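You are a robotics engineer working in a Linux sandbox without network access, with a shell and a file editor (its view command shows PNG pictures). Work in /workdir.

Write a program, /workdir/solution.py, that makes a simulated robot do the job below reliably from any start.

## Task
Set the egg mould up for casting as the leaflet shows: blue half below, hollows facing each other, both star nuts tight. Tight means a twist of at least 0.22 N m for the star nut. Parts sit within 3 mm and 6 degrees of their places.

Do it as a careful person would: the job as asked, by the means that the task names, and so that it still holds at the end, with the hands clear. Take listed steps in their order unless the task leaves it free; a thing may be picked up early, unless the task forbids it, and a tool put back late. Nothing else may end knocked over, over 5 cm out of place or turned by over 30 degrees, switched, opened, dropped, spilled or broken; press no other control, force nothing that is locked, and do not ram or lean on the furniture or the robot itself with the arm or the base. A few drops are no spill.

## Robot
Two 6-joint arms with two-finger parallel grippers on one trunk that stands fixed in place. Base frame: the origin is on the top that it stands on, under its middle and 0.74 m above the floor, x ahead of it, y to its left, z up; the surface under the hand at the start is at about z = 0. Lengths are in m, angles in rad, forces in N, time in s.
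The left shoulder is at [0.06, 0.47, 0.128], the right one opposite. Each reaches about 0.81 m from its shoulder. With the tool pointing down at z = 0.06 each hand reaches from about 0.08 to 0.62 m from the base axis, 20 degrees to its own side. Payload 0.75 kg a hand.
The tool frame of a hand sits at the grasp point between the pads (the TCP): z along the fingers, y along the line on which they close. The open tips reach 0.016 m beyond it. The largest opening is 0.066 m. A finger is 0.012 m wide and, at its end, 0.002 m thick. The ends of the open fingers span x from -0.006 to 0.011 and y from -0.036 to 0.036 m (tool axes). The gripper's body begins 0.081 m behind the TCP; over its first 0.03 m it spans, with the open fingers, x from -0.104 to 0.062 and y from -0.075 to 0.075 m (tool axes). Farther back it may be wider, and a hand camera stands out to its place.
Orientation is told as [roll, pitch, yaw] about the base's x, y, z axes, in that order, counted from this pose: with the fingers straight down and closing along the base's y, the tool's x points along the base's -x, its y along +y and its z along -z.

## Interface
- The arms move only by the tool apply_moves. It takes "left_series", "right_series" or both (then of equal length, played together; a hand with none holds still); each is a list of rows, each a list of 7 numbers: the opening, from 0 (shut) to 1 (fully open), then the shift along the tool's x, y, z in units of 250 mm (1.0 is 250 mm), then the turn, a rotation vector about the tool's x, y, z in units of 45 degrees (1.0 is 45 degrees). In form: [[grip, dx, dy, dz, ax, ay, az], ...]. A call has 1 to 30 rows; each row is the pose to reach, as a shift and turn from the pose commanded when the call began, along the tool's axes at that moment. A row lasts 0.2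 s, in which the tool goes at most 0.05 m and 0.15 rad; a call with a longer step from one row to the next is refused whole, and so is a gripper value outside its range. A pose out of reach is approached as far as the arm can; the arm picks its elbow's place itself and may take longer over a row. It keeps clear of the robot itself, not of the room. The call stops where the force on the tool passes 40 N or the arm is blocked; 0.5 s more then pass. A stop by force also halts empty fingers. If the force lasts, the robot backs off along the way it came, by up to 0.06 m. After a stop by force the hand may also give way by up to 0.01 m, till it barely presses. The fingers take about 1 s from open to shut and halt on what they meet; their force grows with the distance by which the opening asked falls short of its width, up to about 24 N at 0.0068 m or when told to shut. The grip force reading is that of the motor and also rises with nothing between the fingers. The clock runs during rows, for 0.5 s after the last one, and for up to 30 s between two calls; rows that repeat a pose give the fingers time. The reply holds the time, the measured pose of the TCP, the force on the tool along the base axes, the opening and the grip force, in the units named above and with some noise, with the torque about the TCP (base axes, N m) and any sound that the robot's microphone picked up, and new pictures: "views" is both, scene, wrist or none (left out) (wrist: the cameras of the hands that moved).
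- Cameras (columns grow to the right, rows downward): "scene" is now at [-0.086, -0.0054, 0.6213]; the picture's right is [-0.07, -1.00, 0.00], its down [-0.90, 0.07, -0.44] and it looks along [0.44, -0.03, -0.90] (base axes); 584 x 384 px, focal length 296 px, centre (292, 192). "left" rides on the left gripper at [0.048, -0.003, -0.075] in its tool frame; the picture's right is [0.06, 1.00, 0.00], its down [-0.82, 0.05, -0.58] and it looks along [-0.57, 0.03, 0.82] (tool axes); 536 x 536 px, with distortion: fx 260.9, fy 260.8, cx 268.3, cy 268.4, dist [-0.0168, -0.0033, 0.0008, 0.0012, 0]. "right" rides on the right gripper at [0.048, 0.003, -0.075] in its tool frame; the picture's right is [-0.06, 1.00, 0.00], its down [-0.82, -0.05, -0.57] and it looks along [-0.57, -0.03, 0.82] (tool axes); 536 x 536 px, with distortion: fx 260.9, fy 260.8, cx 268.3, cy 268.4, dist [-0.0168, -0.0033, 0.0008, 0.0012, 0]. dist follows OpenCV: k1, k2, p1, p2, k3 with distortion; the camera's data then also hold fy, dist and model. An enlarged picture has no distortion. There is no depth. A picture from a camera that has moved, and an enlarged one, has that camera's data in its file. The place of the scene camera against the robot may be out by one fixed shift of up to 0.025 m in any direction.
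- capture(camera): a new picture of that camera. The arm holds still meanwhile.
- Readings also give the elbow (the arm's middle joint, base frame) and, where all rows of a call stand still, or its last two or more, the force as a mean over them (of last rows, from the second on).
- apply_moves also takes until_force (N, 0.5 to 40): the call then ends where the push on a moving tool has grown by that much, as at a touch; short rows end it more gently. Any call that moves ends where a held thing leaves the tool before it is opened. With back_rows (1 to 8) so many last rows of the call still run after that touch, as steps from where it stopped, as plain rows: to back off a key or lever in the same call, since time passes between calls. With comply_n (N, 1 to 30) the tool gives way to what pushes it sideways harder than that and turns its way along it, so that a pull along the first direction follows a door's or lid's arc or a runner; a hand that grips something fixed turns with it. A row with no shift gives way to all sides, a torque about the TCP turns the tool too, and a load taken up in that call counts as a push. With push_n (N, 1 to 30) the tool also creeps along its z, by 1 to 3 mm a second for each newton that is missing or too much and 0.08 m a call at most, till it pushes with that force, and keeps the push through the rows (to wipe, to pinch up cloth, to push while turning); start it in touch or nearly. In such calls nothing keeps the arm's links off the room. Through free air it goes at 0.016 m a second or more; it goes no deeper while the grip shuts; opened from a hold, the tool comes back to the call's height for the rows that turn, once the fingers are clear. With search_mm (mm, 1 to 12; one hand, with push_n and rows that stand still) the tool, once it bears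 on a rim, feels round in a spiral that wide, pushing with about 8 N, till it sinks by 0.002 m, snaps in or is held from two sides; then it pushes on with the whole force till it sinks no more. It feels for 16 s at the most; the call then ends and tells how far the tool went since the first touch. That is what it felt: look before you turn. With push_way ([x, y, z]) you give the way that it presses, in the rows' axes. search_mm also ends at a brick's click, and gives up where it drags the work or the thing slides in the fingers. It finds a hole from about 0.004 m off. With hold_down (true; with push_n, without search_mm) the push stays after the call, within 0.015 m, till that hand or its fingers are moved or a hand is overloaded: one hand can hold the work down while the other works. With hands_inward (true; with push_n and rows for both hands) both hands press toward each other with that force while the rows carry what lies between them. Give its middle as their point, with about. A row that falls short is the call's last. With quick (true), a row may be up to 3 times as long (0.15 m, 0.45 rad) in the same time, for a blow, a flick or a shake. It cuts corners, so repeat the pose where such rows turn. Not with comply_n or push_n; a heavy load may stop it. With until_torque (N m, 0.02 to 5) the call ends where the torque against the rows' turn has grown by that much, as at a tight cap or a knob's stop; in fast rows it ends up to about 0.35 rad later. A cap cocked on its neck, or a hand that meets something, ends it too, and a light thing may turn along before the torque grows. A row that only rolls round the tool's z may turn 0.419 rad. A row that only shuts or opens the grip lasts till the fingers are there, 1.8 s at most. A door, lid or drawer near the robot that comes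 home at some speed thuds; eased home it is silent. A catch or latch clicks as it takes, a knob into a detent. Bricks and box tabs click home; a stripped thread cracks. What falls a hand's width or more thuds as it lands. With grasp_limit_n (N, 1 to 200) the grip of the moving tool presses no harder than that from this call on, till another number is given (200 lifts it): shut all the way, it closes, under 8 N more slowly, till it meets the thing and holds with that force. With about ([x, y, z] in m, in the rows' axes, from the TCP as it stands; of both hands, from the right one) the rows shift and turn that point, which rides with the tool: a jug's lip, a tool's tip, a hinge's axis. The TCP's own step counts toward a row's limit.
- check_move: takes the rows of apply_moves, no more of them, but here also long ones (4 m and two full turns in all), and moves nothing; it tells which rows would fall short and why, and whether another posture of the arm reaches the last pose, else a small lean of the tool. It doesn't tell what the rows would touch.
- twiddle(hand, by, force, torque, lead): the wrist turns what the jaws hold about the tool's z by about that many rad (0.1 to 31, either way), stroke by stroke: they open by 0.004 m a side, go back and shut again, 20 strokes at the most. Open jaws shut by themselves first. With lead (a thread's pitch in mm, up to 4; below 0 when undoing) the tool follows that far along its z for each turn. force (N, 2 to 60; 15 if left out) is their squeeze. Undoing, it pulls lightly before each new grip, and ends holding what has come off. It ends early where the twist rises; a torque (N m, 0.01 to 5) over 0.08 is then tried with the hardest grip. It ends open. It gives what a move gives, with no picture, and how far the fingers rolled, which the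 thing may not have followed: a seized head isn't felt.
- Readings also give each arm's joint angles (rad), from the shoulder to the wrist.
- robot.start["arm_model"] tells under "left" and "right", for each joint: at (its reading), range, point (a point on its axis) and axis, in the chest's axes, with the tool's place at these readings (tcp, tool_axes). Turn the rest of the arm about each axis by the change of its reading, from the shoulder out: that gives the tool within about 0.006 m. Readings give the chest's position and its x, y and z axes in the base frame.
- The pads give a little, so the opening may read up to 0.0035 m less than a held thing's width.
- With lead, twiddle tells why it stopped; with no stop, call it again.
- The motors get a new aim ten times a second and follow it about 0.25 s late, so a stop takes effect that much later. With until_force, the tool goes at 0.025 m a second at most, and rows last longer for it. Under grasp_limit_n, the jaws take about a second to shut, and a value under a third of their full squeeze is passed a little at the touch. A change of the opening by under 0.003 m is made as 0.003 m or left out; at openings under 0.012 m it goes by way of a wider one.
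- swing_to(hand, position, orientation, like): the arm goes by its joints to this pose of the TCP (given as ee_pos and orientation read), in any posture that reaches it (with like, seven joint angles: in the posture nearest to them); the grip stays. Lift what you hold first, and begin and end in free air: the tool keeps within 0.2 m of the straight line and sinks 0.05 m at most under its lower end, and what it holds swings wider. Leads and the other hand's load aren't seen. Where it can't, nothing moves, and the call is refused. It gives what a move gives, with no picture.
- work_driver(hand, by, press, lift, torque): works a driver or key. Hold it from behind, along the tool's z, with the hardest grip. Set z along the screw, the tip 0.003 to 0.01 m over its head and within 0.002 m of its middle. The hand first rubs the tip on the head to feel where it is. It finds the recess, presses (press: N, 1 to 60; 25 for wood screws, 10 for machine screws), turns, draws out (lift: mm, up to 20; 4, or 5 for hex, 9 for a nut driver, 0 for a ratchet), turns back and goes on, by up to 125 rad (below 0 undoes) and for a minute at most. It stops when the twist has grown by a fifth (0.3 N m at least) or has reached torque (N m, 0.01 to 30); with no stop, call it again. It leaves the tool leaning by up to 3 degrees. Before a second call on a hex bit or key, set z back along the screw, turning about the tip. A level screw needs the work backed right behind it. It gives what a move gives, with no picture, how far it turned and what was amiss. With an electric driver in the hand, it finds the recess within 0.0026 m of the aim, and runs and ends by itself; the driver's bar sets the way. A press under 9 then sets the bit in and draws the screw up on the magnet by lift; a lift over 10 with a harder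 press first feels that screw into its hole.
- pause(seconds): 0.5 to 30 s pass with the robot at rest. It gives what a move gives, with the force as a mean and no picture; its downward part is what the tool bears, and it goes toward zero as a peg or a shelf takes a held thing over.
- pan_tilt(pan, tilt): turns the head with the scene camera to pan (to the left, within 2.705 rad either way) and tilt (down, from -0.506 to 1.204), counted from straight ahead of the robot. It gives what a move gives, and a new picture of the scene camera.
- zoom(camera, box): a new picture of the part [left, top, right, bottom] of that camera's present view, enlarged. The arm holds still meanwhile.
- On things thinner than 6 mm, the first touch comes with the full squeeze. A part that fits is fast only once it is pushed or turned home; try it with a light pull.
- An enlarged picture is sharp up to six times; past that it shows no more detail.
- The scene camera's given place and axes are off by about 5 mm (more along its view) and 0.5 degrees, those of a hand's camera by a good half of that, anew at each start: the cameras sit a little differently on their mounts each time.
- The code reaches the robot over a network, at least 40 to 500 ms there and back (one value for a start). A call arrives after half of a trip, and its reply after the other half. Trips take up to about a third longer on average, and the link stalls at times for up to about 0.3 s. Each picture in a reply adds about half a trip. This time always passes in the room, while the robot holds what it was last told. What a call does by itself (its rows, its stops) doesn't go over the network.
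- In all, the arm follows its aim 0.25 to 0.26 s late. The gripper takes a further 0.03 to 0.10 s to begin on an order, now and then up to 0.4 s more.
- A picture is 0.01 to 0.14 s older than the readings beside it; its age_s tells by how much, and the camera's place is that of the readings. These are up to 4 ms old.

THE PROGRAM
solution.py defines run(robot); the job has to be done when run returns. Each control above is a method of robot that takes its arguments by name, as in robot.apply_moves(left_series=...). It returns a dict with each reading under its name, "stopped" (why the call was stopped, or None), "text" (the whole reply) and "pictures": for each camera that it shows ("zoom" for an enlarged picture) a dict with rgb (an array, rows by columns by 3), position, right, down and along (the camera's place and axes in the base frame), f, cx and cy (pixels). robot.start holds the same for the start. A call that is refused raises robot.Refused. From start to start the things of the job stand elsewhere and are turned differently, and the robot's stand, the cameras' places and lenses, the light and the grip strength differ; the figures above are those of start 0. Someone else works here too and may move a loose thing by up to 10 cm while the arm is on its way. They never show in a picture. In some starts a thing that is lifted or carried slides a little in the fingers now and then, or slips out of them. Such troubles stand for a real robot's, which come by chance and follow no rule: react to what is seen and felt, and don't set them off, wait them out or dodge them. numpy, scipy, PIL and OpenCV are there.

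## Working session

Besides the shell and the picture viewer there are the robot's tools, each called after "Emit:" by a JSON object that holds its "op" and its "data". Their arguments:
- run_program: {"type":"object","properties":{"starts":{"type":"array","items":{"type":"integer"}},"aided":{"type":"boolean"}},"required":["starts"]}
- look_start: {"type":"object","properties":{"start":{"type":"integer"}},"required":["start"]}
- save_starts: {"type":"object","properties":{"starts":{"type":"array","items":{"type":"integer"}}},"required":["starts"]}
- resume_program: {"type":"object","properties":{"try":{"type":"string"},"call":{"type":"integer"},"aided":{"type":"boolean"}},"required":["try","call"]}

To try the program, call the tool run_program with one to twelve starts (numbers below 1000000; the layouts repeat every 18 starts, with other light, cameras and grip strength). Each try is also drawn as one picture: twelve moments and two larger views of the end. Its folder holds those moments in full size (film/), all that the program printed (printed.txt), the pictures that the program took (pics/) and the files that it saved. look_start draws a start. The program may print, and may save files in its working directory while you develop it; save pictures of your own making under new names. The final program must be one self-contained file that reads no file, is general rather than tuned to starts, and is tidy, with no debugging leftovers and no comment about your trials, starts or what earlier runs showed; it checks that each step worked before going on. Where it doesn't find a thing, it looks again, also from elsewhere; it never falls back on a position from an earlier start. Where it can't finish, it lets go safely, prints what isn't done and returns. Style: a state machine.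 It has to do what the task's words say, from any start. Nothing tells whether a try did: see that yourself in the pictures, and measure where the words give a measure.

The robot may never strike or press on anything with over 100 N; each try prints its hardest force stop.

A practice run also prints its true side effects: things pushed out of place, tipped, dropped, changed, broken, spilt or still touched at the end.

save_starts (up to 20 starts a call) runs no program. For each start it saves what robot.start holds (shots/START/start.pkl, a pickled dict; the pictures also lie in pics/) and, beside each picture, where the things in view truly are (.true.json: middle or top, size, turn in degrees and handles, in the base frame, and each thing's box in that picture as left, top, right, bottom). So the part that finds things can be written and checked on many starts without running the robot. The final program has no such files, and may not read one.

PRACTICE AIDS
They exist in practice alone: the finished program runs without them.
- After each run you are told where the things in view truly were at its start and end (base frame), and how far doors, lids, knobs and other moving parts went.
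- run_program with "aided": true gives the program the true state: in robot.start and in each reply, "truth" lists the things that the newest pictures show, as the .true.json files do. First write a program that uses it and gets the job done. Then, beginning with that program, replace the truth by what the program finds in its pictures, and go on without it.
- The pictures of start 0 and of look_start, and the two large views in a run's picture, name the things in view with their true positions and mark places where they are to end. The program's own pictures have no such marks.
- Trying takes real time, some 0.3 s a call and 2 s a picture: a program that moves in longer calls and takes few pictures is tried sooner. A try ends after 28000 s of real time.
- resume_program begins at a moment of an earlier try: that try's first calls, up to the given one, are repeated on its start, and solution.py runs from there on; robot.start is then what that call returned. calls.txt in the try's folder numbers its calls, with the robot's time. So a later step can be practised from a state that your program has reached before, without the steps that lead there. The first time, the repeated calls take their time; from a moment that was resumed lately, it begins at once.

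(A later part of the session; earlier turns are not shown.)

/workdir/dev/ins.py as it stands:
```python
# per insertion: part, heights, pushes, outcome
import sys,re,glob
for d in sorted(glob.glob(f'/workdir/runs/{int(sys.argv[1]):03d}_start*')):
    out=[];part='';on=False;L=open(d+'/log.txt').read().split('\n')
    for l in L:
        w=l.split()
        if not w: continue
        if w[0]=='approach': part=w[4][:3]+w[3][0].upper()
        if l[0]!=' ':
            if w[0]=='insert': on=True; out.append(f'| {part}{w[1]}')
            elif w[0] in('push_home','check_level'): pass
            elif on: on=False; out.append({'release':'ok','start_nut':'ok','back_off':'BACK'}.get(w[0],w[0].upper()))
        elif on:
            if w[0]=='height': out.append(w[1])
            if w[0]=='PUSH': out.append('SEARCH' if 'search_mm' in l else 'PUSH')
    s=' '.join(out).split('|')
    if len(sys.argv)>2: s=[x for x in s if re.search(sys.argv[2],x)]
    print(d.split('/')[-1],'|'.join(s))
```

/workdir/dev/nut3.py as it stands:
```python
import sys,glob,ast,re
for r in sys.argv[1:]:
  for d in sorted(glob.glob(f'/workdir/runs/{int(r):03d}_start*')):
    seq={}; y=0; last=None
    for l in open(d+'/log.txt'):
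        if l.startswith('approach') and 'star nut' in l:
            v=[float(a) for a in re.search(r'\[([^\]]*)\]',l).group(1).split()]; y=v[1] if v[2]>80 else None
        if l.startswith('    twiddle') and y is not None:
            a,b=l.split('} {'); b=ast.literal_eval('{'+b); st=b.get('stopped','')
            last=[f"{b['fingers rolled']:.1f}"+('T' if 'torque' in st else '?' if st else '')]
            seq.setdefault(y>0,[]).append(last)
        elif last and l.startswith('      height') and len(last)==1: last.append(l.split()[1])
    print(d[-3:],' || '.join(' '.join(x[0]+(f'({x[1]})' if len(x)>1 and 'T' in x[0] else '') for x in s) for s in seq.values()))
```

```bash
cd /workdir && cat src/a_head.py src/j_job.py
```

```text
"""Sets the egg mould up for casting.

Things are found by their colour from the head and then followed by fitting their edges in every picture. One filter
holds their poses together with the errors of the arms' readings. A state machine, Job, takes the parts in the
leaflet's order, brings each to its seat, sees whether it sits there, and tightens the star nuts.
"""
import cv2
import numpy as np
from scipy.optimize import linprog
from scipy.spatial import ConvexHull
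from scipy.spatial.transform import Rotation

MM = 0.001
DEG = np.pi / 180
HANDS = ("left", "right")
DOWN = np.diag([-1.0, 1.0, -1.0])       # tool axes with the fingers straight down
UP = np.array([0.0, 0.0, 1.0])


# ---------------------------------------------------------------- poses (4 x 4)

def rot(vec):
    return cv2.Rodrigues(np.asarray(vec, float))[0]


def rotvec(R):
    return Rotation.from_matrix(R).as_rotvec()


def pose(p=(0, 0, 0), R=None):
    T = np.eye(4)
    T[:3, 3] = p
    if R is not None:
        T[:3, :3] = R
    return T


def flat(x, y, yaw=0.0, z=0.0):
    return pose((x, y, z), rot((0, 0, yaw)))


def inv(T):
    return pose(-T[:3, :3].T @ T[:3, 3], T[:3, :3].T)


def carry(T, pts):
    return np.asarray(pts) @ T[:3, :3].T + T[:3, 3]


def nudge(T, d):
    """T shifted by d[:3] and turned about its own origin by d[3:], in the outer axes."""
    return pose(T[:3, 3] + d[:3], rot(d[3:]) @ T[:3, :3])


def gap(A, B):
    """The nudge that takes B to A."""
    return np.r_[A[:3, 3] - B[:3, 3], rotvec(A[:3, :3] @ B[:3, :3].T)]


def shifted(T, d):
    return pose(T[:3, 3] + d, T[:3, :3])


def norm(v):
    return np.linalg.norm(v, axis=-1)


def unit(v):
    return v / np.maximum(norm(v), 1e-12)[..., None]


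def spread(*sigmas):
    return np.diag(np.square(sigmas))


def lattice(low, high, step=15):
    """Points that fill a box, which is given in mm."""
    sides = [np.linspace(a, b, int(np.ceil((b - a) / step)) + 1) for a, b in zip(low, high)]
    return np.stack(np.meshgrid(*sides), -1).reshape(-1, 3) * MM


# ---------------------------------------------------------------- the job

PITCH = 1.25 * MM
TIGHT = 0.3                             # N m, with a margin over the 0.22 asked for
ENGAGED = 4.5 * MM                      # a part that has gone so far into its seat has found it
PATIENCE = 30                           # troubles before the job is given up
MOVED = doubt(10, 0.2, 0.2, 6)          # how far a loose thing is sought round its place
AMISS = doubt(4, 4, 4, 4)               # and one that has been put down
TURNED = doubt(0.2, 0.4, 0.2, 6)        # the slack in the pose of a nut on its stud
SETTLED = doubt(0.3, 0.1, 0.1, 0.1)     # in that of a part that others have been put on
LEANING = lever(-UP * GUIDE.height / 2, 0) @ doubt(0.3, 0.1, 2, 0) @ lever(-UP * GUIDE.height / 2, 0).T
PROBES = np.array([0, 1.8, -1.8, 3.6, -3.6]) * MM      # where a core pin is tried, along the camera's line of sight
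LOOKOUTS = [np.array([x, y, 0]) for x in (0.08, 0.27, 0.46) for y in (-0.45, -0.15, 0.15, 0.45)]


class Seat:
    """Where a part belongs, in mm along the base and above its underside.

    entry: the height of the part's underside at which it begins to engage; play: how far off it may be there;
    host: the part whose place decides where exactly that is.
    """

    def __init__(self, kind, x, z, entry, play, host=BASE):
        self.kind, self.host, self.thing = kind, host, None
        self.offset, self.depth, self.play = np.array([x, 0, z]) * MM, (entry - z) * MM, play * MM
        self.twists = self.stops = 0    # how often a nut here was turned, and how often in a row it stood the full twist

    def done(self):
        return self.thing is not None and (self.kind is not NUT or self.stops >= 2)


def leaflet_steps():
    """The seats in the leaflet's order; those of one step may be filled either way round."""
    def pair(kind, x, *more):
        return [Seat(kind, side * x, *more) for side in (-1, 1)]

    return [pair(GUIDE, 74, 8, 20, 1.5), [Seat(BLUE, 0, 20, 60, 1.3)], [Seat(PINK, 0, 42, 60, 1.3)],
            [Seat(JACKET, 0, 20, 64, 0.9, PINK)], [Seat(JACKET, 0, 41, 64, 0.9, PINK)], [Seat(PLATE, 0, 64, 98, 1.3)],
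            pair(SPACER, 118, 74, 98, 1.5), pair(NUT, 118, 83, 98, 1.2), pair(CORE, 53, 44, 74, 1.3, PLATE),
            pair(SPOUT, 24, 58, 74, 1.0, PLATE)]


class Job:
    """The state machine. Each state does one thing, checks it, and returns the next state."""

    def __init__(self, robot):
        self.robot, self.bench = robot, Bench(robot)
        self.planner, self.steps = Planner(self.bench), leaflet_steps()
        self.arm = self.thing = self.stance = self.seat = self.site = self.lookouts = None
        self.troubles = self.rounds = self.tries = 0
        self.inspected, self.aside = False, np.zeros(3)

    def run(self):
        state = self.survey
        while state:
            try:
                state = state()
            except (Trouble, self.robot.Refused, ValueError, cv2.error) as trouble:
                print(f"{state.__name__}: {trouble}")
                self.troubles += 1
                if state == self.leave:
                    state = self.report
                else:
                    state = self.recover if self.troubles < PATIENCE + 3 else self.leave

    # -- seats and what is in them

    def open_step(self):
        return next((step for step in self.steps if not all(seat.done() for seat in step)), [])

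    def exposed(self):
        """The filled seats whose parts nothing holds down."""
        filled = [[seat for seat in step if seat.thing] for step in self.steps if any(seat.thing for seat in step)]
        return [seat for step in filled for seat in step if step is filled[-1] or seat.kind is CORE]

    def seat_pose(self, seat):
        host, = self.bench.all(seat.host)
        along = host.pose if host.pose[:3, 0] @ self.bench.base.pose[:3, 0] > 0 else host.pose @ flat(0, 0, np.pi)
        return along @ pose(seat.offset - (host.seat.offset if host.seat else 0))

    def seat_site(self, thing, seat):
        return Site(self.planner, thing, self.seat_pose(seat), seat.depth + 20 * MM)

    def height_over(self, thing, seat):
        """How far the part's underside is above the seat, at its highest."""
        return carry(inv(self.seat_pose(seat)) @ thing.place(), thing.kind.feet)[:, 2].max()

    def in_place(self, thing, seat):
        """Whether the thing sits in the seat; a nut does so anywhere on its stud."""
        T = inv(self.seat_pose(seat)) @ thing.place()
        off = carry(T, thing.kind.middle) - thing.kind.middle
        if thing.kind is NUT:
            return norm(off[:2]) < 5 * MM and off[2] < seat.depth and T[2, 2] > 0.9
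        ends = carry(T, thing.kind.feet)
        return (norm(off[:2]) < 2.5 * MM and np.ptp(ends[:, 1]) < 5 * MM and np.abs(ends[:, 2]).max() < 3 * MM
                and T[2, 2] > np.cos(5.5 * DEG))

    def take_stock(self):
        """Counts a part as seated if it is seen in its place, however it got there, and as loose if it is not."""
        for seat in self.exposed():
            if not self.in_place(seat.thing, seat):
                print(f"the {seat.kind.name} is not in its place")
                self.bench.unseat(seat.thing)
        for seat in self.open_step():
            for thing in self.bench.all(seat.kind):
                if thing.found and not (thing.seat or thing.arm or seat.thing) and self.in_place(thing, seat):
                    self.bench.lay_down(thing, thing.pose, seat)

    # -- the thing in hand

    def goal(self):
        """Where the held thing is to be put."""
        return (self.seat_pose(self.seat) if self.seat else self.site.pose) @ self.stance.turn

    def tool_for(self, rise):
        """The tool's pose that has the held thing that much above its goal."""
        T = self.goal()
        if self.seat and self.thing.kind.soft:
            T = nudge(T, self.pin_lean() * np.clip(rise / self.seat.depth, 0, 1))
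        return shifted(T @ inv(self.thing.pose), UP * rise + self.aside)

    def pin_lean(self):
        """The nudge that takes a mould half from over its seat to over the tops of the guide pins."""
        pins, top = self.steps[0], UP * GUIDE.height
        a, b = (carry(seat.thing.pose, top) - carry(self.seat_pose(seat), top) for seat in pins)
        return np.r_[(a + b)[:2] / 2, 0, 0, 0, (b - a) @ self.bench.base.pose[:3, 1] / norm(pins[1].offset - pins[0].offset)]

    def grip_pose(self, rise=0.0):
        return shifted(self.thing.pose @ self.stance.turn @ self.stance.grip.tool, UP * rise)

    def height(self):
        return self.height_over(self.thing, self.seat)

    def holding(self):
        return -4.5 * MM < self.arm.opening - self.stance.grip.width < 5 * MM

    def check_hold(self):
        if not self.holding():
            raise Trouble(f"the {self.thing.kind.name} is not between the fingers")

    # -- moves that several states share

    def travel(self, arm, T, then=None):
        """Takes the tool through free air to T, if the robot agrees to that and to the pose that is to follow."""
        path = self.planner.way(arm, arm.joints(T))
        if then is not None and not arm.can_follow(path + [arm.joints(then)]):
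            self.planner.shunned.append((arm, then, 5.0))
            return False
        arm.play(path)
        return True

    def park(self, *arms):
        for arm in arms:
            home = pose((0.26, 0.48 * np.sign(arm.chain.shoulder[1]), 0.3), DOWN)
            if norm(arm.read[:3, 3] - home[:3, 3]) > 0.03:
                self.travel(arm, home)

    def take_turn(self, arm):
        self.arm = arm
        self.park(*(other for other in self.bench.arms if other is not arm))

    def lift(self, arm, height):
        """Goes straight up, as far as the arm reaches."""
        tops = [shifted(arm.tool(), UP * height * share) for share in (1, 0.7, 0.4)]
        for top in [T for T in tops if arm.chain.room(arm.joints(T)) > 0][:1]:
            arm.line(top, 0.015)

    def sink(self, height, limit, feel=True):
        """Presses the part down towards that height over its seat; true if it gets below the limit."""
        self.arm.line(self.tool_for(height), 0.004, press=True)
        if 0 < self.height() - limit < 2.5 * MM:
            self.arm.line(self.tool_for(height - 4 * MM), 0.004, press=True)
        self.check_hold()
        if self.height() > limit and feel:
            self.feel_for_seat()
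        return self.height() <= limit

    def feel_for_seat(self):
        """Feeling round may drag the base along; a part that has engaged shows where the base has got to."""
        bench = self.bench

        def offset():
            return gap(self.thing.place(), self.goal()) * (1, 1, 0, 0, 0, self.thing.kind.folds == 2)

        self.arm.feel_in()
        self.check_hold()
        bench.loosen(bench.base, doubt(1 + norm(offset()[:3]) / MM / 2, 0, 0, 0.5 + abs(offset()[5]) / DEG / 2))
        bench.look(self.arm)
        if self.height() < self.seat.depth - ENGAGED:
            bench.shove(bench.base, nudge(self.goal(), offset()) @ inv(self.goal()))

    def watch(self, slack=None, jump=None):
        """Looks at the thing with the hand's camera; it has to be there."""
        thing = self.thing
        if thing not in self.bench.look(self.arm, thing, slack, jump):
            if not thing.seat:
                self.bench.doubt_sighting(thing)
            raise Trouble(f"the {thing.kind.name} is not where it was")

    def twist(self, turns):
        """Turns the nut on by so many turns at most. A stop confirms the last one if little more than a lobe went by."""
        arm, nut, seat = self.arm, self.thing, self.seat
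        reply = arm.take(self.robot.twiddle(hand=arm.hand, by=float(2 * np.pi * turns), lead=PITCH / MM, torque=TIGHT))
        arm.lose_aim()
        arm.width, turned = np.clip(arm.opening, self.stance.width, FULL_OPENING), reply["fingers rolled"] / (2 * np.pi)
        nut.pose = shifted(nut.pose, -UP * PITCH * turned)
        self.bench.loosen(self.bench.base, doubt(2, 0, 0, 1))
        seat.twists += 1
        if "torque" in (reply["stopped"] or "") and self.height() < 3 * MM:
            seat.stops = seat.stops + 1 if turned < 0.3 else 1
        else:
            seat.stops = 0

    # -- states: finding out what is to be done next

    def survey(self):
        self.park(*self.bench.arms)
        self.bench.survey(self.bench.head_eye(np.pad(GRID[::20, ::20].reshape(-1, 2), ((0, 0), (0, 1))), 8 / 3))
        return self.inspect if self.exposed() and self.bench.base.found else self.choose

    def inspect(self):
        """Looks closely at the mould from the head."""
        bench = self.bench
        self.park(*bench.arms)
        eye, exposed = bench.mould_eye(), self.exposed()
        for thing in bench.riders(bench.base):
            slack = {GUIDE: LEANING, NUT: TURNED}.get(thing.kind, SETTLED)
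            if thing.kind is NUT:
                bench.find_spin(eye, thing, slack)
            if thing.seat not in exposed:
                bench.observe(eye, thing, slack)
                continue
            if thing.kind is not NUT and not self.in_place(thing, thing.seat):      # judged afresh by this camera
                bench.lay_down(thing, self.seat_pose(thing.seat), thing.seat)
            if not bench.observe(eye, thing, slack, AMISS, least=0.35):
                print(f"the {thing.kind.name} is not to be seen in its place")
                bench.lose(thing)
        self.inspected = True
        return self.choose

    def search(self):
        """Looks again with the head, then with the hands from place to place, nearest to where the thing was first."""
        if self.lookouts is None:
            self.lookouts = sorted(LOOKOUTS, key=lambda point: -norm(point - self.thing.middle()))
            return self.survey
        if not self.lookouts:
            self.lookouts, self.bench.mirages = None, []
            self.troubles += PATIENCE // 2 - 1
            raise Trouble(f"no {self.thing.kind.name} is to be found")
        lookout = self.planner.lookout(self.lookouts.pop())
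        if lookout:
            arm, T = lookout
            self.take_turn(arm)
            arm.width = FULL_OPENING
            if self.travel(arm, T, T):
                self.bench.scan(arm)
        return self.choose

    def choose(self):
        bench = self.bench
        if self.arm and self.arm.load:
            return self.reroute
        self.take_stock()
        step = self.open_step()
        if not step:
            return self.report if self.inspected else self.inspect
        if self.troubles >= PATIENCE or self.rounds >= 100 or any(seat.twists > 20 for seat in step):
            return self.leave
        seats, things = [seat for seat in step if not seat.thing], [t for t in bench.all(step[0].kind) if not t.seat]
        if not bench.base.found or seats and not any(thing.found for thing in things):
            self.thing = things[0] if bench.base.found else bench.base
            return self.search
        self.lookouts, self.tries = None, 0
        if seats:
            self.choose_part([thing for thing in things if thing.found], seats)
        else:
            self.choose_nut(step)
        return self.approach

    def choose_part(self, things, seats):
        routes = {}
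        for thing in things:
            start = self.planner.start(thing)
            for seat in seats:
                site = self.seat_site(thing, seat)
                routes[thing, seat] = (*self.planner.route(start, site), site)

        def total(pair):
            rest = [route[0] for (thing, seat), route in routes.items() if thing is not pair[0] and seat is not pair[1]]
            return routes[pair][0] + 0.99 * min(min(rest, default=0), 20)

        self.thing, seat = min(routes, key=total)
        cost, stance, self.site, site = routes[self.thing, seat]
        if not np.isfinite(cost):
            self.bench.doubt_sighting(self.thing)
            raise Trouble(f"no hand gets the {self.thing.kind.name} to its place")
        self.stance, self.seat = stance, seat if self.site is site else None

    def choose_nut(self, seats):
        """The nuts come down by turns, since one alone would lever the plate up at its other end."""
        self.seat = max((seat for seat in seats if not seat.done()),
                        key=lambda seat: self.height_over(seat.thing, seat) + 1.5 * MM * (seat is not self.seat))
        self.thing = self.seat.thing
        site = Site(self.planner, self.thing, self.thing.pose)
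        self.stance = min((site.stance(arm, NUT.grips[0]) for arm in self.bench.arms), key=lambda s: s.cost)
        if self.stance.arm is None:
            raise Trouble("no hand gets to the star nut")

    def reroute(self):
        """Finds anew where the held thing can go: into a seat while there are tries left, else onto the table."""
        thing, grip, planner = self.thing, self.stance.grip, self.planner
        self.tries += 2
        hopeful = grip.final and self.tries <= 6 and self.troubles < PATIENCE and self.bench.base.found
        as_held = pose(R=DOWN) @ thing.pose
        as_held = shifted(as_held, -UP * carry(as_held, thing.kind.points)[:, 2].min())
        for options in ([(seat, self.seat_site(thing, seat)) for seat in self.open_step()
                         if hopeful and seat.kind is thing.kind and not seat.thing],
                        [(None, spot) for spot in planner.spots(thing)],
                        [(None, spot) for spot in planner.spots_for(thing, as_held)]):
            costs = [site.best(self.arm, grip, inv(thing.pose)).cost for _, site in options]
            if np.isfinite(costs).any():
                self.seat, self.site = options[np.argmin(costs)]
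                return self.carry_over
        return self.leave

    # -- states: taking a thing

    def approach(self):
        arm, thing = self.stance.arm, self.thing
        self.take_turn(arm)
        self.rounds, self.inspected, arm.width = self.rounds + 1, False, self.stance.width
        if not self.travel(arm, self.grip_pose(RISE), self.grip_pose()):
            return self.choose
        planned = thing.middle()
        self.watch(*((TURNED, AMISS) if thing.seat else (doubt(2, 0.2, 0.2, 2), MOVED)))
        return self.descend if norm(thing.middle() - planned) < 20 * MM else self.choose

    def descend(self):
        arm = self.arm
        tips = [(0.004, side * arm.width / 2, TIP) for side in (-1, 1)]
        jump = None if self.thing.seat else MOVED
        arm.line(self.grip_pose(24 * MM))
        self.watch(None, jump)
        if self.thing.kind.soft and self.bench.overturned(arm.eye(), self.thing):
            self.troubles += PATIENCE // 3
            raise Trouble(f"the {self.thing.kind.name} lies the wrong way up")
        arm.settle(self.grip_pose(22 * MM), tips, 1.5 * MM, 4 * MM)
        arm.line(self.grip_pose(), 0.01)
        self.watch(None, jump)
        if max(arm.miss(self.grip_pose(), tips)) > 6 * MM:
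            raise Trouble(f"the fingers did not get round the {self.thing.kind.name}")
        arm.settle(self.grip_pose(), tips, (0.6 if self.thing.seat else 1.0) * MM, 1.2 * MM, 3)
        return self.screw if self.thing.seat else self.grasp

    def grasp(self):
        arm, thing = self.arm, self.thing
        arm.fingers(0)
        self.check_hold()
        self.bench.take_up(arm, thing, thing.pose @ self.stance.turn, self.stance.grip)
        step = self.planner.sidestep(arm)
        if step.any():
            arm.line(shifted(arm.tool(), step), 0.005)
        self.lift(arm, RISE - step[2])
        self.check_hold()
        self.bench.look(arm)
        return self.carry_over

    def carry_over(self):
        stance = self.site.best(self.arm, self.stance.grip, inv(self.thing.pose))
        if stance.arm is None:
            return self.reroute
        self.stance, self.aside = stance, np.zeros(3)
        if self.thing.kind is JACKET:       # its pale rim looks wider than it is, and so nearer to the camera
            self.aside = -1.3 * MM * (stance.tool @ self.arm.mount)[:3, 2] * (1, 1, 0)
        if not self.travel(self.arm, self.tool_for(self.site.rise), self.tool_for(0)):
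            return self.carry_over
        return self.sight if self.seat else self.put_down

    # -- states: putting it down

    def put_down(self):
        self.bench.look(self.arm)
        self.arm.line(self.tool_for(8 * MM))
        self.check_hold()
        self.arm.line(self.tool_for(-3 * MM), 0.004)
        return self.release

    def sight(self):
        """Finds the base with the hand's camera; where the held thing hides it, from a little to either side."""
        base = self.bench.base
        for aside in (-40, 40) if self.thing.kind is PLATE else (0, -40, 40):
            if aside:
                self.arm.line(shifted(self.tool_for(self.site.rise), base.pose[:3, 1] * np.sign(base.pose[0, 1]) * aside * MM))
            self.check_hold()
            if any(thing.seat or thing is base for thing in self.bench.look(self.arm)):
                return self.align
        raise Trouble("the base is not in sight")

    def align(self):
        arm, seat = self.arm, self.seat
        for rise in (10 * MM, 5 * MM, 4 * MM, 4 * MM, 4 * MM):
            T, feet = self.tool_for(seat.depth + rise), carry(self.thing.pose, self.thing.kind.feet)
            sideways, height = arm.miss(T, feet)
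            if rise < 5 * MM and sideways < 0.6 * seat.play and height < 2.5 * MM:
                break
            arm.line(T)
            arm.settle(T, feet, 0.6 * seat.play, 2 * MM, 3)
            self.check_hold()
            self.bench.look(arm)
            if seat.kind is PLATE:      # it hides the studs from the hand's camera
                self.bench.observe(self.bench.mould_eye([arm]), self.thing)
        return self.insert

    def insert(self):
        """Presses the part a little way in. Some parts may swing in the fingers if they feel for their seats."""
        seat = self.seat
        self.tries += 1
        feel = self.tries > 2 if seat.kind in (JACKET, PLATE) else seat.kind is not CORE
        if not self.sink(seat.depth - 8 * MM, seat.depth - ENGAGED, feel):
            return self.back_off
        return {NUT: self.start_nut, JACKET: self.check_level}.get(seat.kind, self.push_home)

    def check_level(self):
        """A jacket with one end caught on the mould goes down all the same, since it tips in the fingers."""
        self.bench.look(self.arm)
        if self.height() < self.seat.depth - 2 * MM:
            return self.push_home
        low, high = sorted(carry(self.thing.place(), JACKET.feet), key=lambda foot: foot[2])
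        self.aside = self.aside + unit((high - low) * (1, 1, 0)) * 0.7 * MM
        return self.back_off

    def push_home(self):
        """Presses on, and at last past the seat; a part that seems to follow that far has given in the fingers."""
        if self.height() > 13 * MM:
            height = max(self.height() - 16 * MM, 3 * MM)
            return self.push_home if self.sink(height, height + 5 * MM) else self.back_off
        limit = 3 * MM + 0.5 * DEG * self.thing.kind.feet.max()        # the hand tilts a little as it presses
        return self.release if self.sink(-7 * MM, limit) and self.height() > -5.5 * MM else self.back_off

    def back_off(self):
        arm, kind = self.arm, self.thing.kind
        for share in (0.7, 1.0):
            self.bench.look(arm)
            arm.line(self.tool_for(share * self.site.rise), 0.01)
        if self.tries >= len(PROBES):
            raise Trouble(f"the {kind.name} does not go in")
        if kind is CORE:
            self.aside = unit((self.thing.place() - arm.tool() @ arm.mount)[:3, 3] * (1, 1, 0)) * PROBES[self.tries]
        return self.inspect if kind.soft else self.sight

    def start_nut(self):
        self.arm.play([self.arm.q])
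        self.bench.lay_down(self.thing, shifted(self.goal(), UP * self.height()), self.seat)
        self.twist(2.0)
        return self.withdraw

    def screw(self):
        self.twist(np.clip((self.height() - 0.6 * MM) / PITCH, 0.8, 2.4))
        return self.withdraw

    def release(self):
        self.arm.play([self.arm.q])
        self.arm.fingers(self.stance.width)
        self.bench.lay_down(self.thing, self.goal(), self.seat)
        return self.withdraw

    def withdraw(self):
        self.lift(self.arm, 35 * MM)
        if not (self.seat or self.thing.kind.can_rest(self.thing.pose)):
            self.bench.lose(self.thing)
            return self.survey
        turning = self.seat and self.thing.kind is NUT
        self.watch(TURNED if turning else None, AMISS)
        return self.inspect if self.seat and not turning else self.choose

    # -- states: after trouble, and at the end

    def recover(self):
        """Makes sure what is in the hand, frees it from its surroundings, and has the table looked over."""
        arm, thing = self.arm, self.thing
        if self.stance and self.stance.arm:
            self.planner.shunned.append((self.stance.arm, self.stance.tool, 1.5))
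        if arm and arm.load:
            arm.fingers(0)
            if not self.holding():
                self.bench.lose(thing)
                if self.seat:
                    thing.hints.append((self.seat_pose(self.seat), doubt(1.5, 3, 2, 2)))
        if arm and not arm.load and arm.width < MM and arm.opening > 3 * MM:
            arm.fingers(arm.opening + 14 * MM)
        if arm and arm.read[2, 3] < 0.2:
            self.lift(arm, 55 * MM)
        return self.survey

    def leave(self):
        """Gives up: lowers what is still held onto what is under it, lets go, and gets out of the way."""
        arm = self.arm
        if arm and arm.load:
            arm.line(shifted(arm.tool(), -UP * self.bench.fall(arm.load)), 0.01)
            arm.fingers(FULL_OPENING)
            self.bench.lose(arm.load)
            self.lift(arm, RISE)
        self.park(*self.bench.arms)
        return self.report

    def report(self):
        left = [seat for step in self.steps for seat in step if not seat.done()]
        for seat in left:
            print(f"Not done: a {seat.kind.name} is not {'tight' if seat.thing else 'in its place'}.")
        if not left:
            print("The mould is set up.")


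def run(robot):
    Job(robot).run()
```

```bash
cd /workdir && ls runs | tail -30; d=$(ls -d runs/*036* | head -20); echo $d
```

```text
029_start165
030_start165
031_start165
032_start165
033_start165
034_start165
035_start180
035_start181
035_start183
035_start184
035_start185
035_start186
035_start189
035_start192
035_start193
035_start195
035_start196
035_start197
036_start198
036_start199
036_start201
036_start202
036_start203
036_start204
036_start207
036_start210
036_start211
036_start213
036_start214
036_start215
runs/036_start198 runs/036_start199 runs/036_start201 runs/036_start202 runs/036_start203 runs/036_start204 runs/036_start207 runs/036_start210 runs/036_start211 runs/036_start213 runs/036_start214 runs/036_start215
```

```bash
cd /workdir && for d in runs/036_*; do echo "== $d: $(cat $d/printed.txt | tr '\n' '|' | cut -c1-400)"; done; ls runs/036_start203 | head -20; grep -n -E "EXC|STOPPED|SOUND" runs/036_start203/log.txt | cut -c1-200 | tail -30
```

```text
== runs/036_start198: #72 approach: the blue half is not where it was|#722 The mould is set up.|
== runs/036_start199: #628 The mould is set up.|
== runs/036_start201: #686 The mould is set up.|
== runs/036_start202: #680 The mould is set up.|
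== runs/036_start203: #366 carry_over: the left arm was stopped: stopped in row 5 (left hand): the held thing left the tool; the commanded pose is now the measured one|#408 approach: the star nut is not where it was|#424 approach: the star nut is not where it was|#440 descend: a move is out of the left arm's reach|#817 The mould is set up.|
== runs/036_start204: #685 The mould is set up.|
== runs/036_start207: #200 approach: the clamp plate is not where it was|#605 The mould is set up.|
== runs/036_start210: #793 The mould is set up.|
== runs/036_start211: #625 The mould is set up.|
== runs/036_start213: #687 The mould is set up.|
== runs/036_start214: #137 approach: the pink half is not where it was|#751 The mould is set up.|
== runs/036_start215: #646 The mould is set up.|
calls.txt
ck0.pkl
ck105.pkl
ck109.pkl
ck123.pkl
ck138.pkl
ck142.pkl
ck157.pkl
ck175.pkl
ck179.pkl
ck193.pkl
ck219.pkl
ck223.pkl
ck238.pkl
ck24.pkl
ck287.pkl
ck291.pkl
ck306.pkl
ck318.pkl
ck322.pkl
678:    STOPPED apply_moves stopped in row 5 (left hand): the held thing left the tool; the commanded pose is now the measured one
679:  EXC Trouble('the left arm was stopped: stopped in row 5 (left hand): the held thing left the tool; the commanded pose is now the measured one')
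757:  EXC Trouble('the star nut is not where it was')
781:  EXC Trouble('the star nut is not where it was')
807:  EXC Trouble("a move is out of the left arm's reach")
1171:    STOPPED twiddle the twist at the wrist rose to the torque asked for
1209:    STOPPED twiddle the twist at the wrist rose to the torque asked for
1239:    STOPPED twiddle the twist at the wrist rose to the torque asked for
1280:    STOPPED twiddle the twist at the wrist rose to the torque asked for
```

```bash
cd /workdir && python3 dev/ins.py 36 'BACK|SEARCH' | head -40; python3 dev/nut3.py 36 | head -40
```

```text
036_start198  pinL#155 19.4 SEARCH 20.4 BACK | staR#447 14.8 SEARCH 6.8 6.8 ok | corR#579 23.3 17.9 SEARCH 12.3 12.3 4.3 0.1 ok 
036_start199  corR#489 21.8 17.5 SEARCH 3.4 3.3 3.2 0.1 ok 
036_start201 
036_start202  staR#377 14.9 SEARCH 7.8 7.8 ok 
036_start203 
036_start204  staL#352 15.0 SEARCH 7.8 7.8 ok | staR#400 16.4 SEARCH 8.3 8.3 ok | corR#555 22.3 17.8 SEARCH -0.6 -0.6 3.0 -0.9 ok 
036_start207 
036_start210  corR#636 21.3 17.3 SEARCH 18.2 18.2 BACK | corR#707 22.6 18.4 SEARCH -0.4 -0.4 2.5 ok 
036_start211 
036_start213 
036_start214  guiR#59 11.5 SEARCH -3.0 -3.1 1.4 ok | bluR#100 42.4 SEARCH 41.1 BACK | staR#432 14.2 SEARCH 7.2 7.2 ok 
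036_start215  corR#505 22.3 14.0 SEARCH 0.1 0.1 0.3 ok 
198 15.1 10.6 4.6T(-0.4) 0.4T(-0.4) || 15.1 6.3 4.5T(-0.3) 0.6T(0.2)
199 15.1 12.8 0.1T(-0.3) 0.4T(-0.2) || 13.4 8.2T(0.7) 0.9T(0.0)
201 15.1 7.2 4.7T(-0.3) 0.4T(-0.4) || 15.1 7.3 2.7T(0.1) 0.4T(0.3)
202 14.7 10.8 5.0 3.4T(-0.3) 0.4T(0.1) || 15.1 9.7 3.8T(0.1) 0.4T(0.3)
203 15.1 5.0 5.0 2.6T(-1.0) 0.2T(-0.6) || 11.1 5.7 5.0 2.5T(0.1) 0.8T(-0.4)
204 15.1 11.6 4.2T(-0.0) 0.5T(-0.2) || 14.5 7.8 3.6T(-0.1) 0.7T(0.0)
207 15.1 9.3 4.4T(-0.0) 0.5T(-0.2) || 15.1 6.9 3.6T(-0.1) 0.5T(0.4)
210 6.5 4.2 7.5 6.3 3.2 3.2? 1.1T(0.7) 0.1T(-0.2) || 15.1 10.7 2.3T(0.4) 0.1T(-0.6)
211 15.1 8.5 4.0T(0.0) 0.5T(0.2) || 15.1 6.2 4.8T(-0.8) 0.4T(0.2)
213 11.5? 6.3 4.8 4.5T(-0.5) 0.5T(-0.4) || 15.1 5.8 5.0 1.0T(-0.3) 0.2T(-0.1)
214 15.1 14.7 4.1T(-0.3) 0.4T(0.0) || 8.3 9.6 8.4? 5.0 1.1T(0.2) 0.8T(0.4)
215 15.1 7.9 4.3T(-0.0) 0.6T(0.3) || 15.1 7.8 3.6T(-0.4) 0.4T(-0.5)
```

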